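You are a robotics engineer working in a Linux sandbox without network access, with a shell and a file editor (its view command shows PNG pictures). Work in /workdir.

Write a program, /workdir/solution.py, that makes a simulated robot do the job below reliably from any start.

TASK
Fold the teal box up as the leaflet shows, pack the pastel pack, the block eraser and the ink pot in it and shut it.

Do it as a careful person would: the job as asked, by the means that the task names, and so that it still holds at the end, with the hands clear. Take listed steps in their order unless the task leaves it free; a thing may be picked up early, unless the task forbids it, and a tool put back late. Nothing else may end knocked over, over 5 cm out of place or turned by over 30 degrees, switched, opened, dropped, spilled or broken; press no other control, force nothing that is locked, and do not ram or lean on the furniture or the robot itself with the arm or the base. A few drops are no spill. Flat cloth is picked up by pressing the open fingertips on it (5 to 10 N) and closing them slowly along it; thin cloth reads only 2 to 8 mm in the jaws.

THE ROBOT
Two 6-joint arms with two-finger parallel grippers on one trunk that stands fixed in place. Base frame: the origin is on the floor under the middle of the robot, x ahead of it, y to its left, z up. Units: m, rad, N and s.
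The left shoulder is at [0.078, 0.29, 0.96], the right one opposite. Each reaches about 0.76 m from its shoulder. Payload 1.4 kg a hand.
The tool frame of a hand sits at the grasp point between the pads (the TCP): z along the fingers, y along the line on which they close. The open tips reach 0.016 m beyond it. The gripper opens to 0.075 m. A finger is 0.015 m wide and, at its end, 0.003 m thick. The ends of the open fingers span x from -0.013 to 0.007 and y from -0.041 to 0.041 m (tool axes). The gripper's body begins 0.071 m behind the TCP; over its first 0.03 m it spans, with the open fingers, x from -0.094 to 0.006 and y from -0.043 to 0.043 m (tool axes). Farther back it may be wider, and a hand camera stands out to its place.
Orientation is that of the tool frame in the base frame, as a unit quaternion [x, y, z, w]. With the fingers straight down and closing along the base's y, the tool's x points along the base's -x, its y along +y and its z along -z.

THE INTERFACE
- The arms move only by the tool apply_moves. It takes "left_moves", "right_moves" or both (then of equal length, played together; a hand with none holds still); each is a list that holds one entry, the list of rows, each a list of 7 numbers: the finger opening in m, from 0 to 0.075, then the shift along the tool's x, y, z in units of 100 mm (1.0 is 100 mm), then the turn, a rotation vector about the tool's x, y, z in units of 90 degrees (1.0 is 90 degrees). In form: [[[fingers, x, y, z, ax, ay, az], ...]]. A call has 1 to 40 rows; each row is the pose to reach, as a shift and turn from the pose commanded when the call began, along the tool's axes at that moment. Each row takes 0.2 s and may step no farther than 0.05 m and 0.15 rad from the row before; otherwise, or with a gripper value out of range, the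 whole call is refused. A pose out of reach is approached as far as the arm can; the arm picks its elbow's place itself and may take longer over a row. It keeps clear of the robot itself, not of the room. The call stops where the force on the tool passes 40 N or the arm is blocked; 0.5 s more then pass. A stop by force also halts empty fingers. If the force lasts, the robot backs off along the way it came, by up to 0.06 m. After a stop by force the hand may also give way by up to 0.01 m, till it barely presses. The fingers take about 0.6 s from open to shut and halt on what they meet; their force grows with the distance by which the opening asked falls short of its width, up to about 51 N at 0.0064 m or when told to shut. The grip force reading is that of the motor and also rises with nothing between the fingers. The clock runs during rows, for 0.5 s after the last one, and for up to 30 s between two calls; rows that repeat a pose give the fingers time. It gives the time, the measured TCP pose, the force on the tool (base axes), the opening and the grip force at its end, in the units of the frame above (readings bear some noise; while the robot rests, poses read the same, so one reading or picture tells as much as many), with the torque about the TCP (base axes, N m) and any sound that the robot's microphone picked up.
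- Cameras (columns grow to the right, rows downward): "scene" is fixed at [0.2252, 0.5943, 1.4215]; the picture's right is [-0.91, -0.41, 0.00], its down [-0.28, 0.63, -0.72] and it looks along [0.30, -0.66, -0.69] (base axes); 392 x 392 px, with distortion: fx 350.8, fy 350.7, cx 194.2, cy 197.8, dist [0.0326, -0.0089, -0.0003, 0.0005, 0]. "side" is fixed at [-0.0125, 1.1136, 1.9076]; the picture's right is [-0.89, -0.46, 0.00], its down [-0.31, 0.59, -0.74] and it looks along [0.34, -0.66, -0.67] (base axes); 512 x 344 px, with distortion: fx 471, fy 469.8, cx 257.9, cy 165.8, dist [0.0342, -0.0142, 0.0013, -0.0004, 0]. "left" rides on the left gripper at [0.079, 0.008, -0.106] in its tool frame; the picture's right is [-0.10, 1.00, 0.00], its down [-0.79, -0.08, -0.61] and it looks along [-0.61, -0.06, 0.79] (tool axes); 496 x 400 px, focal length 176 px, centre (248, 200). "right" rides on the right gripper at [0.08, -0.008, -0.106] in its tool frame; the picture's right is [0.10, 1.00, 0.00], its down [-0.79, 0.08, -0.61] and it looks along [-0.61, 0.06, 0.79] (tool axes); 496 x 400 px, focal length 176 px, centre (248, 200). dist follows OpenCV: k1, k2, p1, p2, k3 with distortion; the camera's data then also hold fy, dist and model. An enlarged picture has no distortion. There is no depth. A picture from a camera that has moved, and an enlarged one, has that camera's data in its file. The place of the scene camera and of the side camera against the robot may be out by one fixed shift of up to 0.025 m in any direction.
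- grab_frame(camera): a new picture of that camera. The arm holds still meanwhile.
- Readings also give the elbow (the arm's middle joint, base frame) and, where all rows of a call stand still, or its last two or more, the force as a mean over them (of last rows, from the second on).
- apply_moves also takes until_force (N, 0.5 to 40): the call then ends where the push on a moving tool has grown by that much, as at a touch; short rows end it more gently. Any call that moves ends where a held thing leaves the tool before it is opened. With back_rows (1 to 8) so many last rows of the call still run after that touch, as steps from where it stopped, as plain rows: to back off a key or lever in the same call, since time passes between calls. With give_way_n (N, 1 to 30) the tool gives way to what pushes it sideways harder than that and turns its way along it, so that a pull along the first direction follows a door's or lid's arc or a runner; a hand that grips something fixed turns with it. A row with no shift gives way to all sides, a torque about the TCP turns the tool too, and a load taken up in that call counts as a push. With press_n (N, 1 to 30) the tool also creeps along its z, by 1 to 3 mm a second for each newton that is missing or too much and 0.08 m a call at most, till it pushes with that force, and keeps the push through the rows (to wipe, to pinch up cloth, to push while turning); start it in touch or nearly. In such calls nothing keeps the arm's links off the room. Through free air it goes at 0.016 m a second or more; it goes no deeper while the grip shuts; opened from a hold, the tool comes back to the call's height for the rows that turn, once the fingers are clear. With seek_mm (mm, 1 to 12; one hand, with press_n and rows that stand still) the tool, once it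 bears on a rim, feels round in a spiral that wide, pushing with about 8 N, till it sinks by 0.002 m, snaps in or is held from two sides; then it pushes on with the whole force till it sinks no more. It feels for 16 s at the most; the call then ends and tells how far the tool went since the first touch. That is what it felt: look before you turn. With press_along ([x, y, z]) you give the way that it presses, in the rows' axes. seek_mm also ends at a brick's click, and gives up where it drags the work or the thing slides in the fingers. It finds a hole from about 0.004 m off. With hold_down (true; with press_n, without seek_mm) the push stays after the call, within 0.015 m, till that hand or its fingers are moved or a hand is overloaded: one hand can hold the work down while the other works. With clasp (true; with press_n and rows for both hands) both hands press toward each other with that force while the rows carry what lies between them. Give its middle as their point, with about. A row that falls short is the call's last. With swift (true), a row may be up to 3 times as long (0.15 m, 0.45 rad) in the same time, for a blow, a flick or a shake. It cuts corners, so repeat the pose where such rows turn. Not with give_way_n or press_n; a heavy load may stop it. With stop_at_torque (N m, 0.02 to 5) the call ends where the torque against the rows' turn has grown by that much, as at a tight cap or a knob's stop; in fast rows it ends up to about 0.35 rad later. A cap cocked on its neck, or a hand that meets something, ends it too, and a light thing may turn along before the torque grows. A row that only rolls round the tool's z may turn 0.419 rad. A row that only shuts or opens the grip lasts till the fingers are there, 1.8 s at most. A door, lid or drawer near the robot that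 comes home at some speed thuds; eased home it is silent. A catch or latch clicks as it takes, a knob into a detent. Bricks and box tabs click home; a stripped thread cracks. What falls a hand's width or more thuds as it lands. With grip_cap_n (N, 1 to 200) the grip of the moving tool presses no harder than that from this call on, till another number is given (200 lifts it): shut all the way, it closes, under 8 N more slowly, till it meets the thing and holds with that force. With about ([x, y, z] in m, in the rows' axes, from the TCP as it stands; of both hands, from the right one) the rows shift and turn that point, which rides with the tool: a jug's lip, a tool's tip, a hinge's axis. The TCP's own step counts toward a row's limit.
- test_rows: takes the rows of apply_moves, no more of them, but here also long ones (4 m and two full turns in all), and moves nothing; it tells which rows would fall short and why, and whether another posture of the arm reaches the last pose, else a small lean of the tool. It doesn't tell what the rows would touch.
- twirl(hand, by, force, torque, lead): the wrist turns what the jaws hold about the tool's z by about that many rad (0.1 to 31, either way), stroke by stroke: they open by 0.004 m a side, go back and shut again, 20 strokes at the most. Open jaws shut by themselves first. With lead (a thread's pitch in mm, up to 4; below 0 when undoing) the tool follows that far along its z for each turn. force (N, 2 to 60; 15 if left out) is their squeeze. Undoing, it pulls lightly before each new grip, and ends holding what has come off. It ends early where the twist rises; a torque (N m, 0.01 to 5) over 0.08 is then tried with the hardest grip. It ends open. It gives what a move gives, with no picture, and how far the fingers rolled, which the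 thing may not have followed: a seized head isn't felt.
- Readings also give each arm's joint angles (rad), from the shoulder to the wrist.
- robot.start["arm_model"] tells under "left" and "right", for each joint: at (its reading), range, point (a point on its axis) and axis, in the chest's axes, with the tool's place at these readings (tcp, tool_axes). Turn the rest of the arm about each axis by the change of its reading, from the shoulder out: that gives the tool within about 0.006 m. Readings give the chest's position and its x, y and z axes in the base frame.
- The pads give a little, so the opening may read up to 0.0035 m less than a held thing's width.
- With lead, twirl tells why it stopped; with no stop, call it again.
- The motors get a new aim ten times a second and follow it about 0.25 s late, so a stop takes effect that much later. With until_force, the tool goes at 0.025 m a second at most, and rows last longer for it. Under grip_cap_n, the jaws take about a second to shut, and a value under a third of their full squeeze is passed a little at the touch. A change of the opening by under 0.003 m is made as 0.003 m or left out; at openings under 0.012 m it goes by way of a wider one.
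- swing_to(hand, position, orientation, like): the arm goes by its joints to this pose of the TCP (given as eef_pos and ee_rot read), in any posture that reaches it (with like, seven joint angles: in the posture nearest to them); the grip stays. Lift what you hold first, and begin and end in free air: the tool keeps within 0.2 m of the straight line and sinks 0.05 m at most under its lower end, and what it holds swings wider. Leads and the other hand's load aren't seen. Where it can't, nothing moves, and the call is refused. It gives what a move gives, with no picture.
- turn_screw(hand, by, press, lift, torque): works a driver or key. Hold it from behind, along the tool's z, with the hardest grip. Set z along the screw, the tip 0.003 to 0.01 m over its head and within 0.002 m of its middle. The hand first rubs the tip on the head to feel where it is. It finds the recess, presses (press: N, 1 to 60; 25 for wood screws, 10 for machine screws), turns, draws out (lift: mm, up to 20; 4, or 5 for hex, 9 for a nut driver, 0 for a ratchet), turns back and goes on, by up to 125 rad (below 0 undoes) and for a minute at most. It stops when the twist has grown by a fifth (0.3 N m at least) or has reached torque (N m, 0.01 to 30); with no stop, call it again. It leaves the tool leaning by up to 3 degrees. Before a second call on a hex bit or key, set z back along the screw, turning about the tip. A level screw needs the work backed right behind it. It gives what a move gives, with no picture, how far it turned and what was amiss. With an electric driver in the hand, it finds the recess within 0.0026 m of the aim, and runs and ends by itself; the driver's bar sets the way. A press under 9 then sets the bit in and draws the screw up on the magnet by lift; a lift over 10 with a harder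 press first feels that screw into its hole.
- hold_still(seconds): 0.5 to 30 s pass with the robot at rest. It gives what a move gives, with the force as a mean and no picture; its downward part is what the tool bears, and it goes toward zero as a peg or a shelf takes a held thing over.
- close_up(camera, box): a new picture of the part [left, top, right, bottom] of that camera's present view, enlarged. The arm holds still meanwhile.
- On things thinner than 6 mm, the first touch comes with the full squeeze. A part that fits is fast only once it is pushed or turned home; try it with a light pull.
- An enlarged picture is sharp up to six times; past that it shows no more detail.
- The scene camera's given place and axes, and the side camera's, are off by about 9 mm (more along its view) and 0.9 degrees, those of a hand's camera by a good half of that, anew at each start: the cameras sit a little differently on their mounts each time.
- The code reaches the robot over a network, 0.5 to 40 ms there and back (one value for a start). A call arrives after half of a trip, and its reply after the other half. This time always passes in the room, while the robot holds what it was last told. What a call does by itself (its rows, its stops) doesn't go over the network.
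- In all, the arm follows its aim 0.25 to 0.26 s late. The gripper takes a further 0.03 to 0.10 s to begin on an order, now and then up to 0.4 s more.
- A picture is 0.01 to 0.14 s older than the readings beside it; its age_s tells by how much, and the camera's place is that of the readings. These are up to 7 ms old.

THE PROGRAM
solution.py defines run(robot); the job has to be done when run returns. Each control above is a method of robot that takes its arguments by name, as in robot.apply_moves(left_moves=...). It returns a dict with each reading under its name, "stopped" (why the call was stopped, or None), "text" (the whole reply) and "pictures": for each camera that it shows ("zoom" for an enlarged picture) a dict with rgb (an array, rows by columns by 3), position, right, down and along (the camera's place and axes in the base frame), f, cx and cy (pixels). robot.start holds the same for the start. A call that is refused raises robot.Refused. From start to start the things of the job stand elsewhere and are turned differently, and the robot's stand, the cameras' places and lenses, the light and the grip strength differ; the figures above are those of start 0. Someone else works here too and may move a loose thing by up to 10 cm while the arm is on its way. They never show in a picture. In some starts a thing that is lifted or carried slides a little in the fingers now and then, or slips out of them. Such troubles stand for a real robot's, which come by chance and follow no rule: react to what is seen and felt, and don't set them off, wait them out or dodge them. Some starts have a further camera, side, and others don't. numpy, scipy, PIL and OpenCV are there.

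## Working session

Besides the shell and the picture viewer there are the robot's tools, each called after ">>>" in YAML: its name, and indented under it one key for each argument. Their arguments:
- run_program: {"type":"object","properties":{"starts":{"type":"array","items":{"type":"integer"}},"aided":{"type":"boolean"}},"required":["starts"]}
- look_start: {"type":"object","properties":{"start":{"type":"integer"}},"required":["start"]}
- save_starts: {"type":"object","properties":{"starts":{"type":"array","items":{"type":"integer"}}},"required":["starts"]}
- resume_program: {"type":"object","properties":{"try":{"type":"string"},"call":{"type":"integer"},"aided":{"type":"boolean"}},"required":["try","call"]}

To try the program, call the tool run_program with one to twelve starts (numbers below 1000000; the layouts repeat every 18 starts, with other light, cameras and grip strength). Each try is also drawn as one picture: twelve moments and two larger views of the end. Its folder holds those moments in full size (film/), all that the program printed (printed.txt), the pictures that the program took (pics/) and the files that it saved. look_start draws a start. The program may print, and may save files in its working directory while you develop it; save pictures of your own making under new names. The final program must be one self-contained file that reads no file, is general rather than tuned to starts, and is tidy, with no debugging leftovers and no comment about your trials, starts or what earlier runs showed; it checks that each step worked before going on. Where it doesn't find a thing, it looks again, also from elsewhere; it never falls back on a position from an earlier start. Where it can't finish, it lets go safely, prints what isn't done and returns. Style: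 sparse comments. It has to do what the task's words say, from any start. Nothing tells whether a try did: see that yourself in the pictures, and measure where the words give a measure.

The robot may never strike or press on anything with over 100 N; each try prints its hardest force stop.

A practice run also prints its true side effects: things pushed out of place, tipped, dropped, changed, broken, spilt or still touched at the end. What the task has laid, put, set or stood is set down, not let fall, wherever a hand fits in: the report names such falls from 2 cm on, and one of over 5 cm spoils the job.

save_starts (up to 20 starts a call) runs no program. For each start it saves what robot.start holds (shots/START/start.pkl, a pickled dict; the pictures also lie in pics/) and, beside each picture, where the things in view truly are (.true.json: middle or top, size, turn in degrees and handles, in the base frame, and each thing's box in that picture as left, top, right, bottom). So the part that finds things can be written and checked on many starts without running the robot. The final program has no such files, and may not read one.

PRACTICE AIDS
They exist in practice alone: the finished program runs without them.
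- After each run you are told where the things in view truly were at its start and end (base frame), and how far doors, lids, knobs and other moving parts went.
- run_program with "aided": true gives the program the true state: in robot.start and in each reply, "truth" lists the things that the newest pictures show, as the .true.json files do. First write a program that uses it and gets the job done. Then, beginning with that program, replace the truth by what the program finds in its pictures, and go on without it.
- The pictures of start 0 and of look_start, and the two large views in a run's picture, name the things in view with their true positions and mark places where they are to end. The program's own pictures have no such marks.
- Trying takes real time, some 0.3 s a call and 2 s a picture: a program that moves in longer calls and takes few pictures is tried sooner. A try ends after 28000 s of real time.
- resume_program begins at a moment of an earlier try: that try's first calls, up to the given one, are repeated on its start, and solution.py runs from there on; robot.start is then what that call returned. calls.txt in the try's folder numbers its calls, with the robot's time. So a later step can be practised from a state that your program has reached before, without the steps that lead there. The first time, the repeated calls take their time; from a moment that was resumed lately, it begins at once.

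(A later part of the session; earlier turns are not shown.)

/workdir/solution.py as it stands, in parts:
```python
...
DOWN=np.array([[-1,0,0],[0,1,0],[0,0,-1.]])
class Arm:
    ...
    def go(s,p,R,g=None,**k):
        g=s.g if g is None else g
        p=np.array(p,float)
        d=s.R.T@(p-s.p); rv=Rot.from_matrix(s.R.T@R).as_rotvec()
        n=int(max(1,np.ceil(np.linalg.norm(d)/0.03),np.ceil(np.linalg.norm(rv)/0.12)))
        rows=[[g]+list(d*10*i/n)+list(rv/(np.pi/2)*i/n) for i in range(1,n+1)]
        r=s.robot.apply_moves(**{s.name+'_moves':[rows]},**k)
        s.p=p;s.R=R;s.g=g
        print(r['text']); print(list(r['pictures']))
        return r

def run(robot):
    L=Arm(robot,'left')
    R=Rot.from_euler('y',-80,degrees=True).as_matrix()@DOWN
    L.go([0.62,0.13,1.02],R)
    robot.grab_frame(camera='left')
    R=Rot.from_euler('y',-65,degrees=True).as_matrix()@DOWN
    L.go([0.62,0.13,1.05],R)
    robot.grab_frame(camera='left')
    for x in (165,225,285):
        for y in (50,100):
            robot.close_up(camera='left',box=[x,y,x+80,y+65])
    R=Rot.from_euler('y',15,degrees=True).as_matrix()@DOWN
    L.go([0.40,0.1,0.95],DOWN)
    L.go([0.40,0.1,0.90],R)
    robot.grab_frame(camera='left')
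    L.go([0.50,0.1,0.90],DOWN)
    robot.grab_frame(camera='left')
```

>>> run_program:
  starts: [0]
  aided: true

```text
start 0: the program ran to its end; ended at 9 s after 15 calls; force stops 0; side effects: none; picture: runs/004_start0/film.png
truly, at the start (base frame, m): teal box middle [0.411, 0.104, 0.741], turned -85.0 degrees; pastel pack middle [0.433, -0.11, 0.748], turned -36.0 degrees; teal box inside top [0.413, 0.104, 0.743], turned -85.0 degrees; block eraser middle [0.319, -0.12, 0.748], turned 38.0 degrees; ink pot middle [0.638, -0.056, 0.755], turned 167.0 degrees; teal box wall top middle [0.301, 0.094, 0.741], turned to -0.0 degrees (shut 90.0, open 0.0); teal box front wall middle [0.326, 0.096, 0.741], turned to -0.0 degrees (shut 90.0, open 0.0); teal box inner wall middle [0.276, 0.092, 0.741], turned to 0.0 degrees (shut 90.0, open 0.0); teal box left front ear middle [0.313, 0.219, 0.741], turned to -0.0 degrees (shut 90.0, open 0.0); teal box right front ear middle [0.334, -0.026, 0.741], turned to -0.0 degrees (shut 90.0, open 0.0); teal box left side middle [0.4, 0.227, 0.741], turned to 0.0 degrees (shut 90.0, open 0.0); teal box right side middle [0.422, -0.019, 0.741], turned to 0.0 degrees (shut 90.0, open 0.0); teal box back wall middle [0.496, 0.111, 0.741], turned to -0.0 degrees (shut 90.0, open 0.0); teal box left back ear middle [0.485, 0.234, 0.741], turned to 0.0 degrees (shut 90.0, open 0.0); teal box right back ear middle [0.506, -0.011, 0.741], turned to 0.0 degrees (shut 90.0, open 0.0); teal box lid middle [0.577, 0.118, 0.741], turned to -0.0 degrees (shut 90.0, open 0.0)
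truly, at the end (base frame, m): teal box middle [0.411, 0.104, 0.741], turned -85.0 degrees; pastel pack middle [0.433, -0.11, 0.748], turned -36.0 degrees; teal box inside top [0.413, 0.104, 0.743], turned -85.0 degrees; block eraser middle [0.319, -0.12, 0.748], turned 38.0 degrees; ink pot middle [0.638, -0.056, 0.755], turned 167.0 degrees; teal box back wall middle [0.496, 0.111, 0.741], turned to -0.0 degrees (shut 90.0, open 0.0); teal box right side middle [0.422, -0.019, 0.741], turned to 0.0 degrees (shut 90.0, open 0.0); teal box front wall middle [0.326, 0.096, 0.741], turned to -0.0 degrees (shut 90.0, open 0.0); teal box right back ear middle [0.506, -0.011, 0.741], turned to 0.0 degrees (shut 90.0, open 0.0); teal box wall top middle [0.301, 0.094, 0.741], turned to -0.0 degrees (shut 90.0, open 0.0); teal box lid middle [0.577, 0.118, 0.741], turned to -0.0 degrees (shut 90.0, open 0.0); teal box left side middle [0.4, 0.227, 0.741], turned to 0.0 degrees (shut 90.0, open 0.0); teal box left back ear middle [0.485, 0.234, 0.741], turned to 0.0 degrees (shut 90.0, open 0.0); teal box right front ear middle [0.334, -0.026, 0.741], turned to -0.0 degrees (shut 90.0, open 0.0); teal box inner wall middle [0.276, 0.092, 0.741], turned to 0.0 degrees (shut 90.0, open 0.0); teal box right lid wing middle [0.589, 0.006, 0.741], turned to 0.0 degrees (shut 90.0, open 0.0)
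truly, parts that move: teal box wall top turns from 90 (shut) to 0 (open) degrees: -0 at the start, -0 to -0 on the way, -0 at the end; teal box front wall turns from 90 (shut) to 0 (open) degrees: -0 at the start, -0 to -0 on the way, -0 at the end; teal box inner wall turns from 90 (shut) to 0 (open) degrees: 0 at the start, 0 to 0 on the way, 0 at the end; teal box left front ear turns from 90 (shut) to 0 (open) degrees: -0 at the start, -0 to -0 on the way, -0 at the end; teal box right front ear turns from 90 (shut) to 0 (open) degrees: -0 at the start, -0 to -0 on the way, -0 at the end; teal box left side turns from 90 (shut) to 0 (open) degrees: 0 at the start, 0 to 0 on the way, 0 at the end; teal box right side turns from 90 (shut) to 0 (open) degrees: 0 at the start, 0 to 0 on the way, 0 at the end; teal box back wall turns from 90 (shut) to 0 (open) degrees: -0 at the start, -0 to -0 on the way, -0 at the end
ce: [-1.7, -0.7, -0.2]
left_torque: [-0.02, -0.01, -0.06]
left_opening: 0.075
left_finger_force: 0.1
left_joint angles: [0.476, 0.644, 0.0, 1.072, 1.395, 1.588, 0.471]
left_elbow: [0.219, 0.218, 1.1709]
right_eef_pos: [0.2968, -0.1503, 0.9983]
right_ee_rot: [-0.004, 1.0, 0.004, -0.004]
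right_force: [-0.3, -0.4, 0.8]
right_torque: [-0.03, -0.02, -0.02]
right_opening: 0.075
right_finger_force: 0.2
right_joint angles: [0.485, 0.182, 0.0, 1.557, 1.407, 1.559, 0.476]
right_elbow: [0.1199, -0.2689, 1.22]
left joints allow a turn about the tool's z of: [2.618, -1.571]
chest position: [-0.0001, 0.0, 0.9602]
chest axes: [[1.0, 0.0, 0.0], [0.0, 1.0, 0.0], [0.0, 0.0, 1.0]]
[]
t: 8.2
left_eef_pos: [0.3995, 0.101, 0.9123]
left_ee_rot: [-0.003, 0.996, 0.002, -0.087]
left_force: [-2.4, 0.8, 0.2]
left_torque: [0.01, -0.02, -0.02]
left_opening: 0.075
left_finger_force: 0.1
left_joint angles: [0.45, 0.841, 0.0, 0.948, 1.511, 1.499, 0.45]
left_elbow: [0.255, 0.2051, 1.1358]
left hand out of reach, approached as far as the arm can: row 3 (row 3: joint 4 at its end (1 is at the shoulder); short by 0.012 m and 0.07 rad)
right_eef_pos: [0.2968, -0.1503, 0.9983]
right_ee_rot: [-0.004, 1.0, 0.004, -0.004]
right_force: [0.3, -0.9, 0.0]
right_torque: [-0.01, 0.0, 0.0]
right_opening: 0.075
right_finger_force: 0.1
right_joint angles: [0.485, 0.182, 0.0, 1.557, 1.407, 1.559, 0.476]
right_elbow: [0.1199, -0.2689, 1.22]
left joints allow a turn about the tool's z of: [0.175, -1.571]
chest position: [-0.0001, 0.0, 0.9602]
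chest axes: [[1.0, 0.0, 0.0], [0.0, 1.0, 0.0], [0.0, 0.0, 1.0]]
[]
t: 9.3
left_eef_pos: [0.4372, 0.0983, 0.9189]
left_ee_rot: [-0.004, 0.999, -0.009, -0.033]
left_force: [-3.7, 1.5, -1.1]
left_torque: [-0.05, -0.02, 0.03]
left_opening: 0.075
left_finger_force: 0.1
left_joint angles: [0.431, 0.918, 0.0, 0.752, 1.525, 1.527, 0.436]
left_elbow: [0.2688, 0.204, 1.1199]
left hand out of reach, approached as far as the arm can: row 2 (row 2: joint 4 at its end (1 is at the shoulder); short by 0.01 m and 0.017 rad)
right_eef_pos: [0.2968, -0.1503, 0.9983]
right_ee_rot: [-0.004, 1.0, 0.004, -0.004]
right_force: [-0.6, -0.4, -0.9]
right_torque: [-0.01, 0.04, -0.01]
right_opening: 0.075
right_finger_force: 0.1
right_joint angles: [0.485, 0.182, 0.0, 1.557, 1.407, 1.559, 0.476]
right_elbow: [0.1199, -0.2689, 1.22]
left joints allow a turn about the tool's z of: [0.175, -1.571]
chest position: [-0.0001, 0.0, 0.9602]
chest axes: [[1.0, 0.0, 0.0], [0.0, 1.0, 0.0], [0.0, 0.0, 1.0]]
[]
```

```bash
cd /workdir; ls runs/004_start0/pics | tr '\n' ' '; python3 -c "
import cv2,glob,numpy as np
fs=sorted(glob.glob('runs/004_start0/pics/*zoom.png'))
ims=[cv2.resize(cv2.imread(f),(620,500)) for f in fs]
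cv2.imwrite('tmp/a.png',np.vstack([np.hstack(ims[0::2]),np.hstack(ims[1::2])])[::-1,::-1])"
```

```text
000_left.json 000_left.png 000_right.json 000_right.png 000_scene.json 000_scene.png 000_side.json 000_side.png 002_left.json 002_left.png 004_left.json 004_left.png 005_zoom.json 005_zoom.png 006_zoom.json 006_zoom.png 007_zoom.json 007_zoom.png 008_zoom.json 008_zoom.png 009_zoom.json 009_zoom.png 010_zoom.json 010_zoom.png 014_left.json 014_left.png 016_left.json 016_left.png 
```

View /workdir/tmp/a.png

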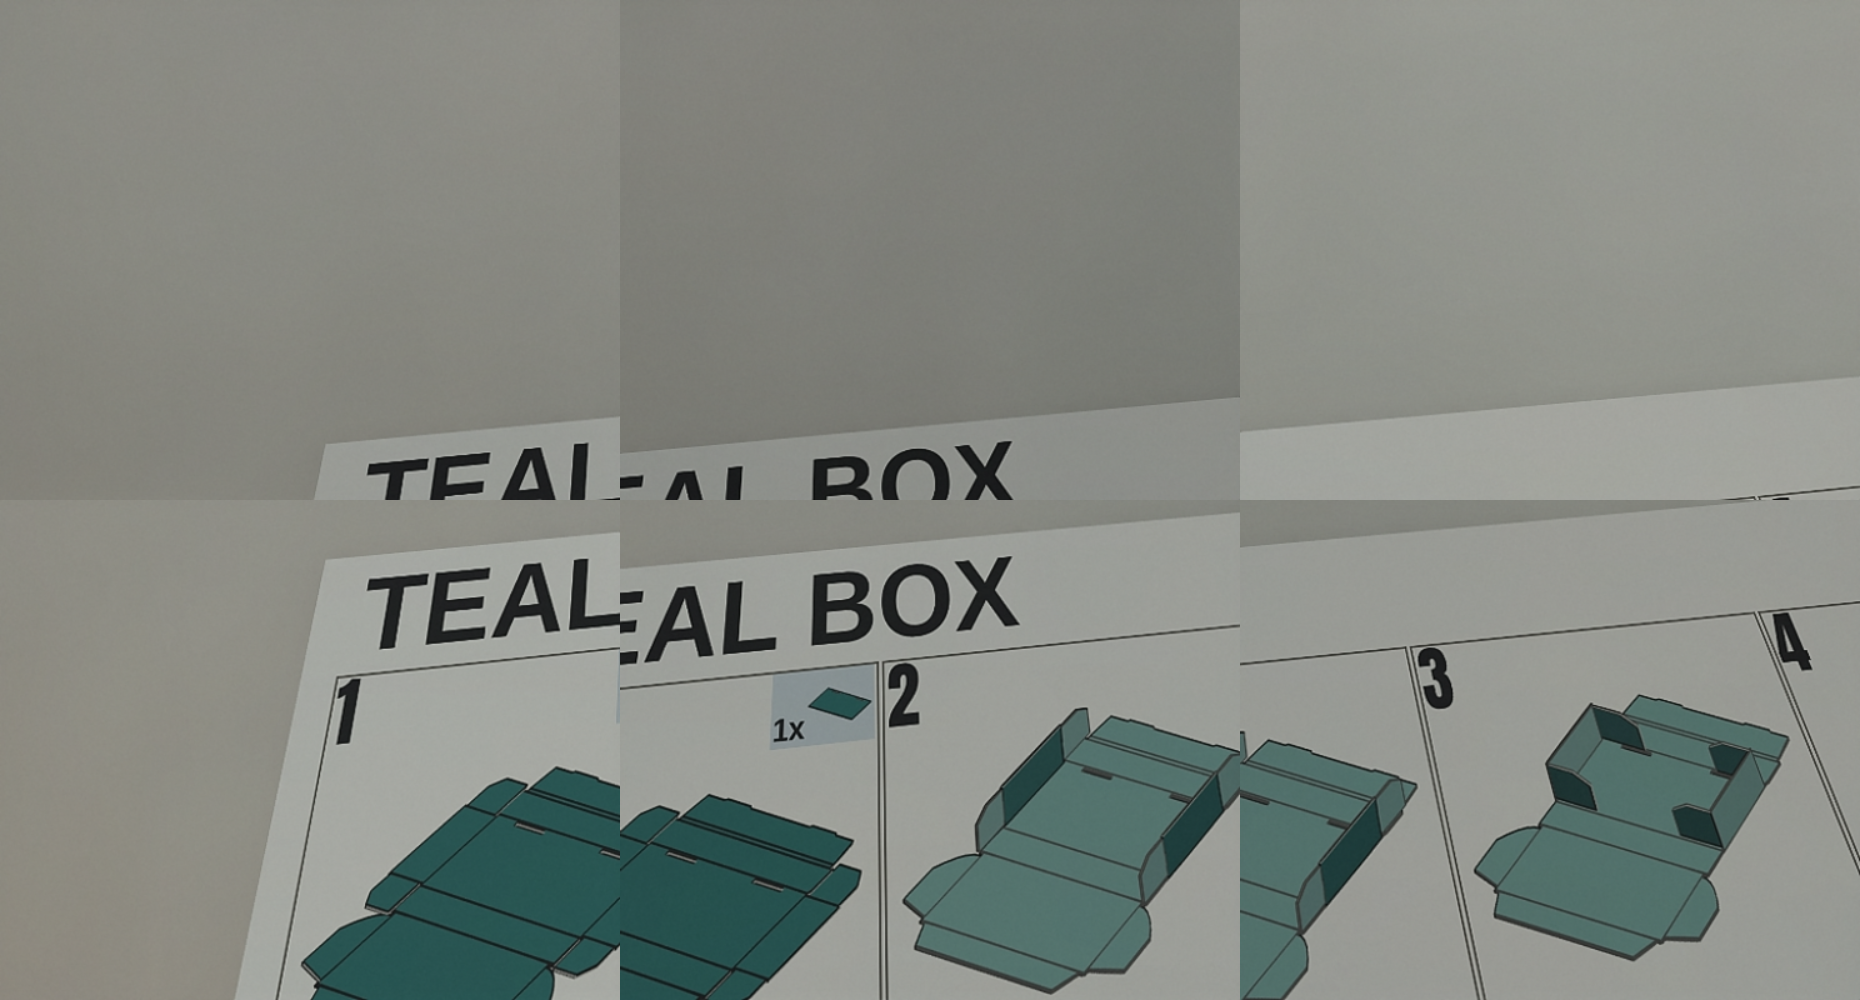

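```bash
cd /workdir; python3 - <<'E'
s=open('solution.py').read()
s=s[:s.index('def run')].replace("print(r['text']); print(list(r['pictures']))","print(p,r[s.name+'_eef_pos'])")+'''
def run(robot):
    L=Arm(robot,'left')
    R=Rot.from_euler('y',-45,degrees=True).as_matrix()@DOWN
    L.go([0.55,0.1,1.05],R)
    robot.grab_frame(camera='left')
    for x in (160,212,265):
        for y in (20,75):
            robot.close_up(camera='left',box=[x,y+(45 if y>50 else 45),x+80,y+65+45])
    L.go([0.36,0.1,0.97],DOWN)
    L.go([0.40,0.1,0.88],DOWN)
    robot.grab_frame(camera='left')
    for x in (100,200,300):
        for y in (0,80,160):
            robot.close_up(camera='left',box=[x,y,x+124,y+100])
    R=Rot.from_euler('y',-20,degrees=True).as_matrix()@DOWN
    L.go([0.6,0.12,0.88],R)
    robot.grab_frame(camera='left')
    for x in (100,200,300):
        for y in (0,80):
            robot.close_up(camera='left',box=[x,y,x+124,y+100])
'''
open('solution.py','w').write(s)
E
```

```text
(no output)
```

>>> run_program:
  starts: [0]
  aided: true

```text
start 0: the program ran to its end; ended at 8 s after 28 calls; force stops 0; side effects: none; picture: runs/005_start0/film.png
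truly, at the start (base frame, m): teal box middle [0.411, 0.104, 0.741], turned -85.0 degrees; pastel pack middle [0.433, -0.11, 0.748], turned -36.0 degrees; teal box inside top [0.413, 0.104, 0.743], turned -85.0 degrees; block eraser middle [0.319, -0.12, 0.748], turned 38.0 degrees; ink pot middle [0.638, -0.056, 0.755], turned 167.0 degrees; teal box wall top middle [0.301, 0.094, 0.741], turned to -0.0 degrees (shut 90.0, open 0.0); teal box front wall middle [0.326, 0.096, 0.741], turned to -0.0 degrees (shut 90.0, open 0.0); teal box inner wall middle [0.276, 0.092, 0.741], turned to 0.0 degrees (shut 90.0, open 0.0); teal box left front ear middle [0.313, 0.219, 0.741], turned to -0.0 degrees (shut 90.0, open 0.0); teal box right front ear middle [0.334, -0.026, 0.741], turned to -0.0 degrees (shut 90.0, open 0.0); teal box left side middle [0.4, 0.227, 0.741], turned to 0.0 degrees (shut 90.0, open 0.0); teal box right side middle [0.422, -0.019, 0.741], turned to 0.0 degrees (shut 90.0, open 0.0); teal box back wall middle [0.496, 0.111, 0.741], turned to -0.0 degrees (shut 90.0, open 0.0); teal box left back ear middle [0.485, 0.234, 0.741], turned to 0.0 degrees (shut 90.0, open 0.0); teal box right back ear middle [0.506, -0.011, 0.741], turned to 0.0 degrees (shut 90.0, open 0.0); teal box lid middle [0.577, 0.118, 0.741], turned to -0.0 degrees (shut 90.0, open 0.0)
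truly, at the end (base frame, m): teal box middle [0.411, 0.104, 0.741], turned -85.0 degrees; pastel pack middle [0.433, -0.11, 0.748], turned -36.0 degrees; teal box inside top [0.413, 0.104, 0.743], turned -85.0 degrees; block eraser middle [0.319, -0.12, 0.748], turned 38.0 degrees; ink pot middle [0.638, -0.056, 0.755], turned 167.0 degrees; teal box lid middle [0.577, 0.118, 0.741], turned to -0.0 degrees (shut 90.0, open 0.0); teal box back wall middle [0.496, 0.111, 0.741], turned to -0.0 degrees (shut 90.0, open 0.0); teal box lid flap middle [0.652, 0.125, 0.741], turned to 0.0 degrees (shut 90.0, open 0.0); teal box right lid wing middle [0.589, 0.006, 0.741], turned to 0.0 degrees (shut 90.0, open 0.0); teal box left lid wing middle [0.57, 0.231, 0.741], turned to 0.0 degrees (shut 90.0, open 0.0); teal box right back ear middle [0.506, -0.011, 0.741], turned to 0.0 degrees (shut 90.0, open 0.0); teal box left back ear middle [0.485, 0.234, 0.741], turned to 0.0 degrees (shut 90.0, open 0.0); teal box right side middle [0.422, -0.019, 0.741], turned to 0.0 degrees (shut 90.0, open 0.0); teal box left side middle [0.4, 0.227, 0.741], turned to 0.0 degrees (shut 90.0, open 0.0); teal box front wall middle [0.326, 0.096, 0.741], turned to -0.0 degrees (shut 90.0, open 0.0); teal box right front ear middle [0.334, -0.026, 0.741], turned to -0.0 degrees (shut 90.0, open 0.0)
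truly, parts that move: teal box wall top turns from 90 (shut) to 0 (open) degrees: -0 at the start, -0 to -0 on the way, -0 at the end; teal box front wall turns from 90 (shut) to 0 (open) degrees: -0 at the start, -0 to -0 on the way, -0 at the end; teal box inner wall turns from 90 (shut) to 0 (open) degrees: 0 at the start, 0 to 0 on the way, 0 at the end; teal box left front ear turns from 90 (shut) to 0 (open) degrees: -0 at the start, -0 to -0 on the way, -0 at the end; teal box right front ear turns from 90 (shut) to 0 (open) degrees: -0 at the start, -0 to -0 on the way, -0 at the end; teal box left side turns from 90 (shut) to 0 (open) degrees: 0 at the start, 0 to 0 on the way, 0 at the end; teal box right side turns from 90 (shut) to 0 (open) degrees: 0 at the start, 0 to 0 on the way, 0 at the end; teal box back wall turns from 90 (shut) to 0 (open) degrees: -0 at the start, -0 to -0 on the way, -0 at the end
[0.55 0.1  1.05] [0.54, 0.0972, 1.0488]
[0.36 0.1  0.97] [0.369, 0.1026, 0.9644]
[0.4  0.1  0.88] [0.3984, 0.1, 0.8883]
[0.6  0.12 0.88] [0.563, 0.1133, 0.889]
```

```bash
cd /workdir; python3 -c "
import cv2,glob,numpy as np
fs=sorted(glob.glob('runs/005_start0/pics/*zoom.png'))
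ims=[cv2.resize(cv2.imread(f),(620,500)) for f in fs]
a=ims[:6]
cv2.imwrite('tmp/a.png',np.vstack([np.hstack(a[0::2]),np.hstack(a[1::2])])[::-1,::-1])
a=ims[6:15]
cv2.imwrite('tmp/b.png',np.vstack([np.hstack(a[0::3]),np.hstack(a[1::3]),np.hstack(a[2::3])]))
"
```

```text
(no output)
```

View /workdir/tmp/a.png

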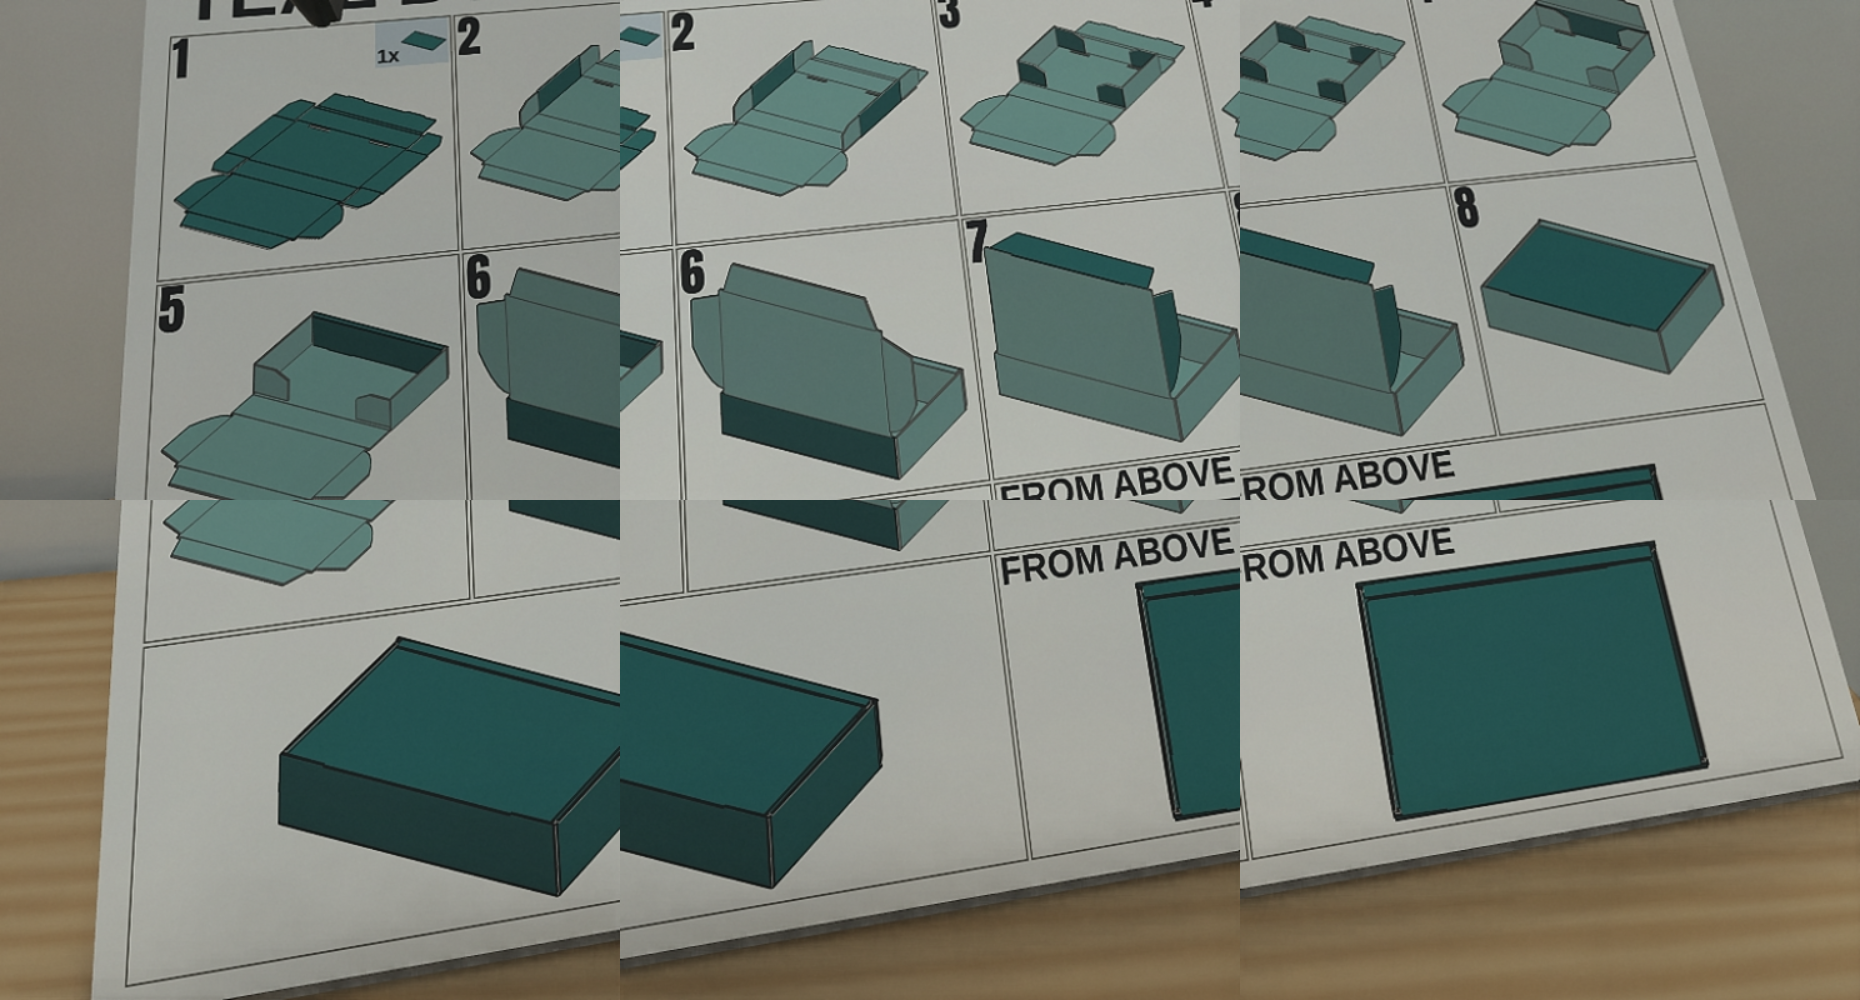

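View /workdir/tmp/b.png

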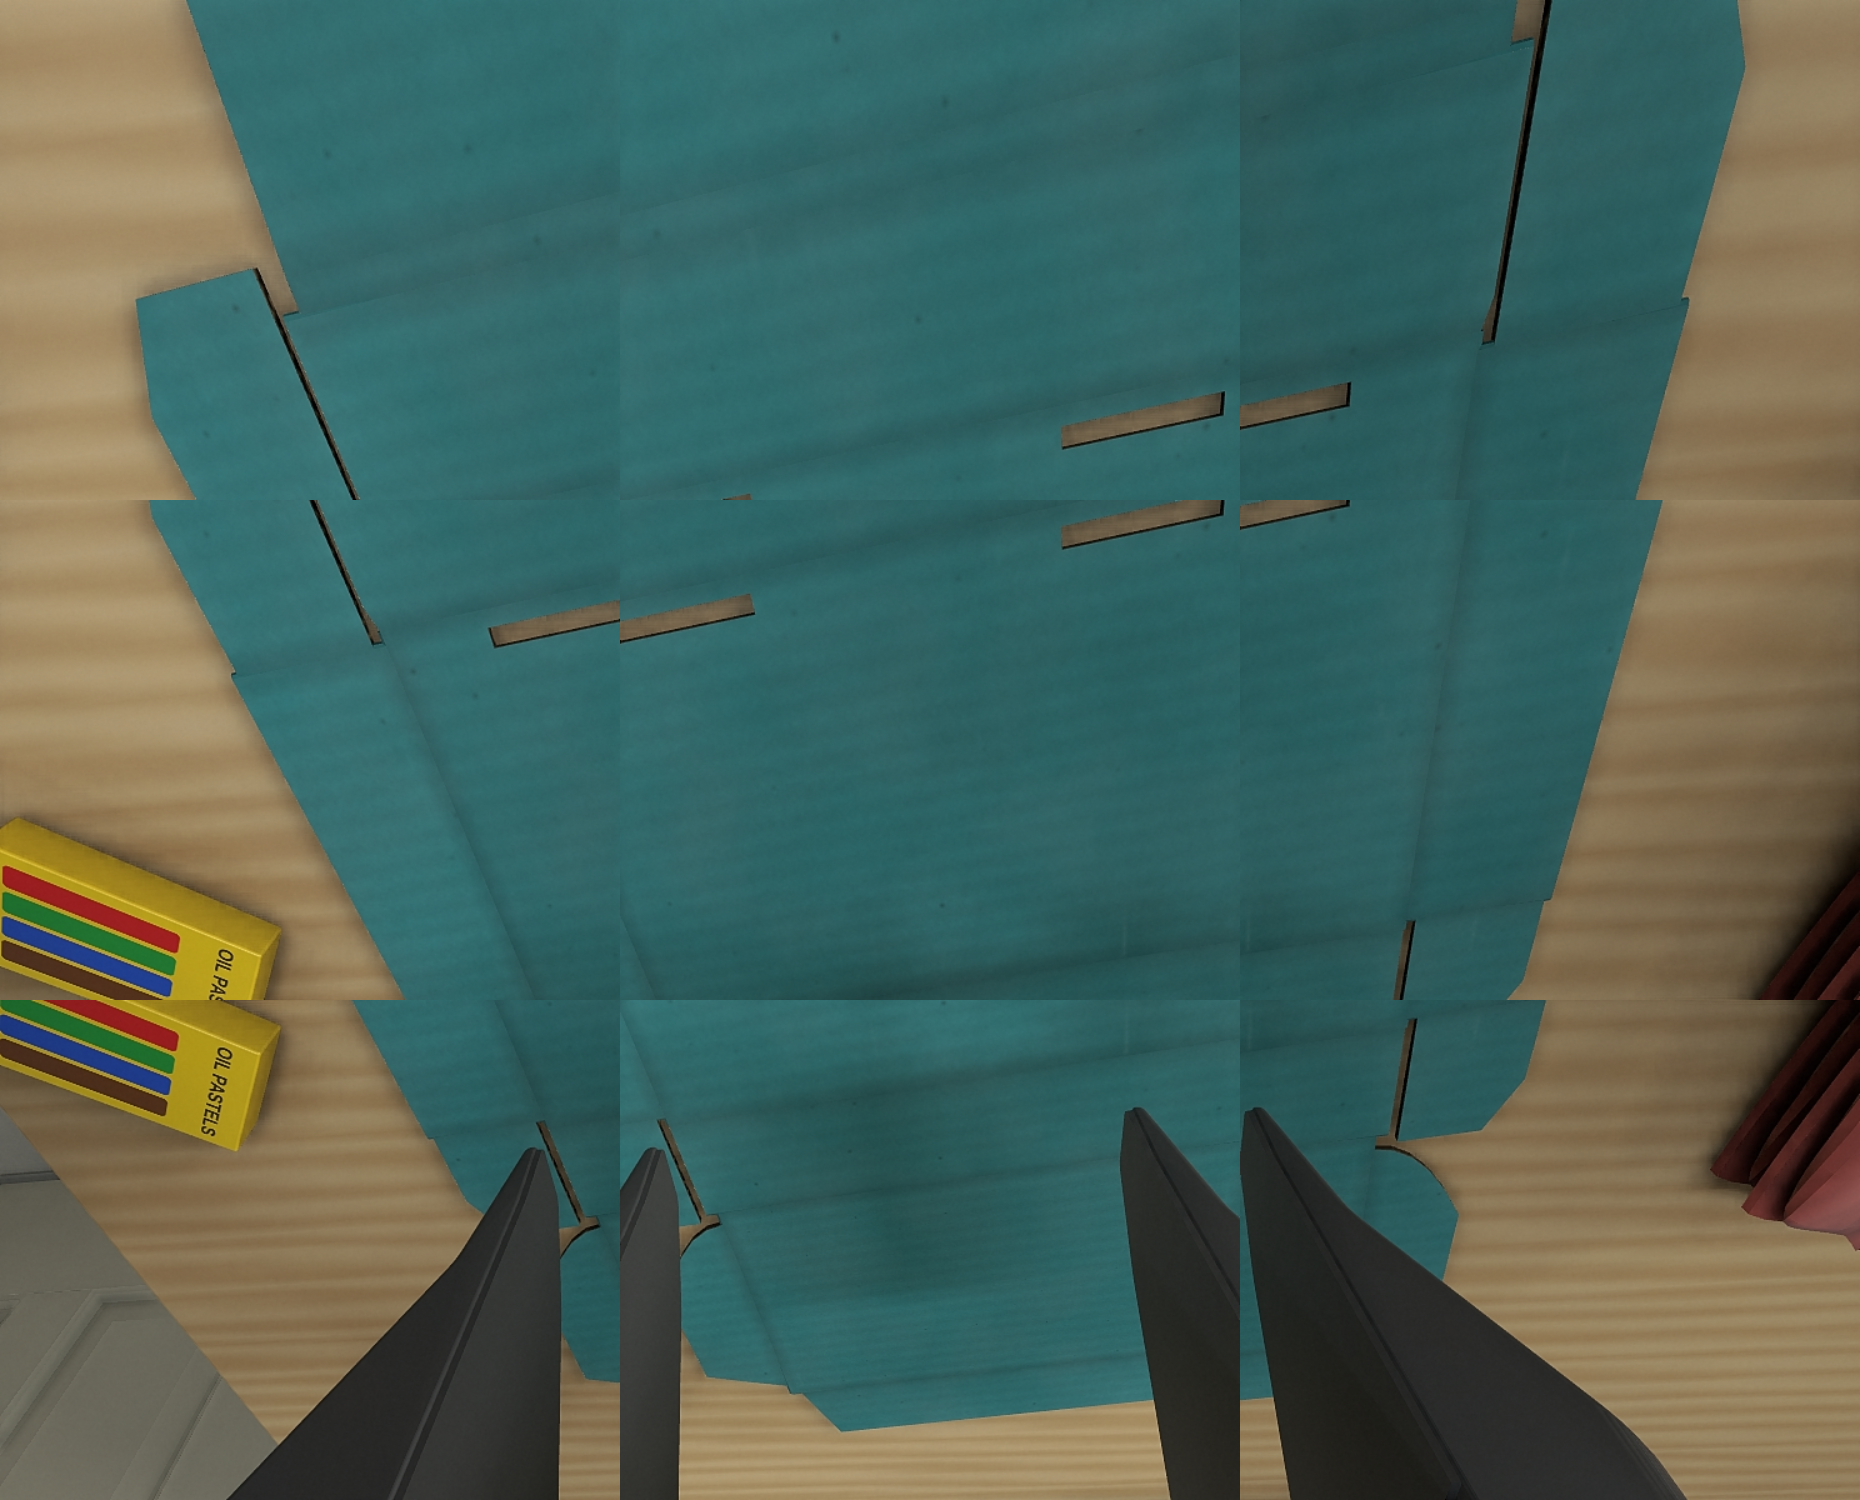

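```bash
cd /workdir; pip list 2>/dev/null | head -40; which gcc g++ clang
cat > tmp/kin.py <<'E'
import numpy as np,pickle
from scipy.spatial.transform import Rotation as Rot
d=pickle.load(open('/workdir/shots/0/start.pkl','rb'))
M=d['arm_model']; CH=np.array(d['chest position'])
def rot(a,t):
    K=np.array([[0,-a[2],a[1]],[a[2],0,-a[0]],[-a[1],a[0],0]]); return np.eye(3)+np.sin(t)*K+(1-np.cos(t))*K@K
class Kin:
    def __init__(s,m):
        k=[0,1,3,4,5,6]
        s.at=np.array(m['at'])[k]; s.rng=np.array(m['range'])[k]; s.pt=np.array(m['point'])[k]+CH; s.ax=np.array(m['axis'])[k]
        s.ax/=np.linalg.norm(s.ax,axis=1)[:,None]
        s.tcp=np.array(m['tcp'])+CH; s.R0=Rot.from_matrix(np.array(m['tool_axes']).T).as_matrix()
    def fk(s,q):
        R=np.eye(3);t=np.zeros(3);P=[];A=[]
        for i in range(6):
            P.append(R@s.pt[i]+t);A.append(R@s.ax[i])
            Ri=rot(s.ax[i],q[i]-s.at[i]); t=t+R@(s.pt[i]-Ri@s.pt[i]); R=R@Ri
        return R@s.tcp+t,R@s.R0,np.array(P),np.array(A)
    def ik(s,p,R,q=None,it=60):
        q=s.at.copy() if q is None else q.copy()
        for _ in range(it):
            x,Q,P,A=s.fk(q)
            e=np.r_[p-x,0.2*Rot.from_matrix(R@Q.T).as_rotvec()]
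            if np.linalg.norm(e)<1e-4: break
            J=np.vstack([np.cross(A,x-P).T,0.2*A.T])
            dq=J.T@np.linalg.solve(J@J.T+1e-4*np.eye(6),e)
            q=np.clip(q+dq*min(1,0.4/abs(dq).max()),s.rng[:,0]+0.02,s.rng[:,1]-0.02)
        return q,np.linalg.norm(e)
DOWN=np.array([[-1,0,0],[0,1,0],[0,0,-1.]])
if __name__=='__main__':
    K=Kin(M['left'])
    print(K.fk(np.array([0.506,0.333,1.635,0.22,1.977,0.288]))[0],[0.5411, 0.0955, 1.0021])
    print(K.fk(np.array([0,0,np.pi/2,np.pi/2,np.pi/2,0]))[2])
    for z in (0.756,0.8,0.85,0.9,0.95):
      print(z,end=': ')
      for tilt in (-30,-15,0,10,20,30,45,60,75):
        R=Rot.from_euler('y',-tilt,degrees=True).as_matrix()@DOWN
        ok=[r for r in np.arange(0.1,0.85,0.02) if K.ik(np.array([0.06+r,0.3,z]),R)[1]<1e-3]
        print(tilt,(round(float(min(ok)),2),round(float(max(ok)),2)) if ok else None,end=' ')
      print()
E
python3 tmp/kin.py
```

```text
[0.54103227 0.09539968 1.00171181] [0.5411, 0.0955, 1.0021]
[[0.0599     0.3        0.9193    ]
 [0.07986017 0.29996236 0.9602    ]
 [0.07984971 0.30000416 1.22418992]
 [0.32488798 0.29993284 1.28422575]
 [0.36441602 0.30003308 1.21026655]
 [0.32488014 0.3000258  1.17492303]]
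0.756: -30 (0.1, 0.34) -15 (0.1, 0.42) 0 (0.1, 0.48) 10 (0.1, 0.52) 20 (0.16, 0.56) 30 (0.2, 0.6) 45 (0.26, 0.66) 60 (0.34, 0.72) 75 (0.48, 0.74) 
0.8: -30 (0.1, 0.34) -15 (0.1, 0.4) 0 (0.1, 0.48) 10 (0.1, 0.52) 20 (0.1, 0.56) 30 (0.16, 0.6) 45 (0.24, 0.66) 60 (0.3, 0.72) 75 (0.44, 0.74) 
0.85: -30 (0.1, 0.3) -15 (0.1, 0.38) 0 (0.1, 0.46) 10 (0.1, 0.5) 20 (0.1, 0.56) 30 (0.1, 0.6) 45 (0.14, 0.66) 60 (0.3, 0.72) 75 (0.36, 0.74) 
0.9: -30 (0.1, 0.26) -15 (0.1, 0.36) 0 (0.1, 0.44) 10 (0.1, 0.5) 20 (0.1, 0.54) 30 (0.1, 0.58) 45 (0.12, 0.64) 60 (0.18, 0.7) 75 (0.32, 0.74) 
0.95: -30 (0.1, 0.14) -15 (0.1, 0.28) 0 (0.1, 0.4) 10 (0.1, 0.46) 20 (0.1, 0.52) 30 (0.1, 0.56) 45 (0.1, 0.64) 60 (0.16, 0.7) 75 (0.22, 0.74) which: no gcc in (/usr/local/sbin:/usr/local/bin:/usr/sbin:/usr/bin:/sbin:/bin)
which: no g++ in (/usr/local/sbin:/usr/local/bin:/usr/sbin:/usr/bin:/sbin:/bin)
which: no clang in (/usr/local/sbin:/usr/local/bin:/usr/sbin:/usr/bin:/sbin:/bin)
```

```bash
cd /workdir; mkdir -p dev; cat > dev/lib0.py <<'E'
import numpy as np, pickle
from scipy.spatial.transform import Rotation as Rot
np.set_printoptions(precision=4,suppress=True,linewidth=200)
DOWN=np.array([[-1,0,0],[0,1,0],[0,0,-1.]])
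def rot(a,t):
    K=np.array([[0,-a[2],a[1]],[a[2],0,-a[0]],[-a[1],a[0],0]]); return np.eye(3)+np.sin(t)*K+(1-np.cos(t))*K@K
def Rx(d): return rot([1,0,0],np.radians(d))
def Ry(d): return rot([0,1,0],np.radians(d))
def Rz(d): return rot([0,0,1],np.radians(d))
JI=[0,1,3,4,5,6]
class Kin:
    def __init__(s,m,CH):
        k=JI
        s.at=np.array(m['at'])[k]; s.rng=np.array(m['range'])[k]; s.pt=np.array(m['point'])[k]+CH; s.ax=np.array(m['axis'])[k]
        s.ax/=np.linalg.norm(s.ax,axis=1)[:,None]
        s.tcp=np.array(m['tcp'])+CH; s.R0=Rot.from_matrix(np.array(m['tool_axes']).T).as_matrix()
    def fk(s,q):
        R=np.eye(3);t=np.zeros(3);P=[];A=[]
        for i in range(6):
            P.append(R@s.pt[i]+t);A.append(R@s.ax[i])
            Ri=rot(s.ax[i],q[i]-s.at[i]); t=t+R@(s.pt[i]-Ri@s.pt[i]); R=R@Ri
        return R@s.tcp+t,R@s.R0,np.array(P),np.array(A)
    def ik(s,p,R,q=None,it=60):
        q=s.at.copy() if q is None else q.copy()
        for _ in range(it):
            x,Q,P,A=s.fk(q)
            e=np.r_[p-x,0.2*Rot.from_matrix(R@Q.T).as_rotvec()]
            if np.linalg.norm(e)<2e-5: break
            J=np.vstack([np.cross(A,x-P).T,0.2*A.T])
            dq=J.T@np.linalg.solve(J@J.T+1e-4*np.eye(6),e)
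            q=np.clip(q+dq*min(1,0.4/abs(dq).max()),s.rng[:,0]+0.02,s.rng[:,1]-0.02)
        return q,np.linalg.norm(e)
class Arm:
    def __init__(s,robot,name):
        s.robot=robot; s.name=name
        s.K=Kin(robot.start['arm_model'][name],np.array(robot.start['chest position']))
        s.read(robot.start)
        s.p=s.mp.copy(); s.R=s.mR.copy(); s.g=robot.start[name+'_opening']
    def read(s,r):
        s.mp=np.array(r[s.name+'_eef_pos']); s.mR=Rot.from_quat(r[s.name+'_ee_rot']).as_matrix(); s.q=np.array(r[s.name+'_joint angles'])[JI]
        s.F=np.array(r[s.name+'_force'])
    def go(s,p,R=None,g=None,step=0.03,hold=0,**k):
        g=s.g if g is None else g
        R=s.R if R is None else R
        p=np.array(p,float)
        q,e=s.K.ik(p,R,s.q)
        if e>1e-3: print('UNREACHABLE',p,e)
        d=s.R.T@(p-s.p); rv=Rot.from_matrix(s.R.T@R).as_rotvec()
        n=int(max(1,np.ceil(np.linalg.norm(d)/step),np.ceil(np.linalg.norm(rv)/(4*step))))
        rows=[[g]+list(d*10*i/n)+list(rv/(np.pi/2)*i/n) for i in range(1,n+1)]
        rows+=[rows[-1]]*hold
        q0=s.q
        r=s.robot.apply_moves(**{s.name+'_moves':[rows]},**k)
        s.p=p;s.R=R;s.g=g
        s.read(r)
        print(s.name[0],'e',np.round((s.mp-p)*1e3,1),'dq',np.round((s.q-q0)*1e3),'eq',np.round((s.q-q)*1e3),'F',s.F,r['stopped'] or '')
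        return r
E
cat > dev/e1.py <<'E'
def run(robot):
    L=Arm(robot,'left');Rr=Arm(robot,'right')
    Rr.go([0.38,-0.12,0.88],DOWN,0.0,hold=3)
    R=Rz(-90)@Ry(-50)@DOWN
    L.go([0.36,0.06,0.98],R)
    robot.grab_frame(camera='left')
    robot.close_up(camera='left',box=[150,20,350,180])
    Rr.go([0.38,-0.12,0.88],Rz(90)@DOWN,0.0,hold=3)
    robot.grab_frame(camera='left')
    robot.close_up(camera='left',box=[150,20,350,180])
    Rr.go([0.38,-0.12,0.88],Rz(90)@DOWN,0.03,hold=3)
    robot.close_up(camera='left',box=[150,20,350,180])
    Rr.go([0.3,-0.2,0.95],DOWN,0.0)
    L.go([0.35,0.15,0.9],DOWN,0.0)
    robot.grab_frame(camera='left')
    robot.close_up(camera='left',box=[208,150,288,215])
    for d in ([0.02,0,0],[0,0,0],[0.005,0,0],[0.005,0,0],[-0.005,0,0],[-0.005,0,0],[-0.005,0,0],[-0.005,0,0],[-0.005,0,0],[-0.05,0,0],[0,0,-0.05],[0,0,0.005],[0,0,0.005],[0,0,0.005],[0,0,0.03],[0,0.05,0],[0,-0.005,0],[0,-0.005,0],[0,-0.005,0],[0,-0.05,0]):
        L.go(L.p+d)
    for R in (Rx(10),Rx(-10),Rx(-10),Rx(10),Rz(20),Rz(-20),Ry(-10),Ry(10)):
        L.go(L.p,R@L.R)
    r=robot.hold_still(seconds=3); L.go(L.p)
    print(r['text'])
E
cat dev/lib0.py dev/e1.py > solution.py
```

```text
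(no output)
```

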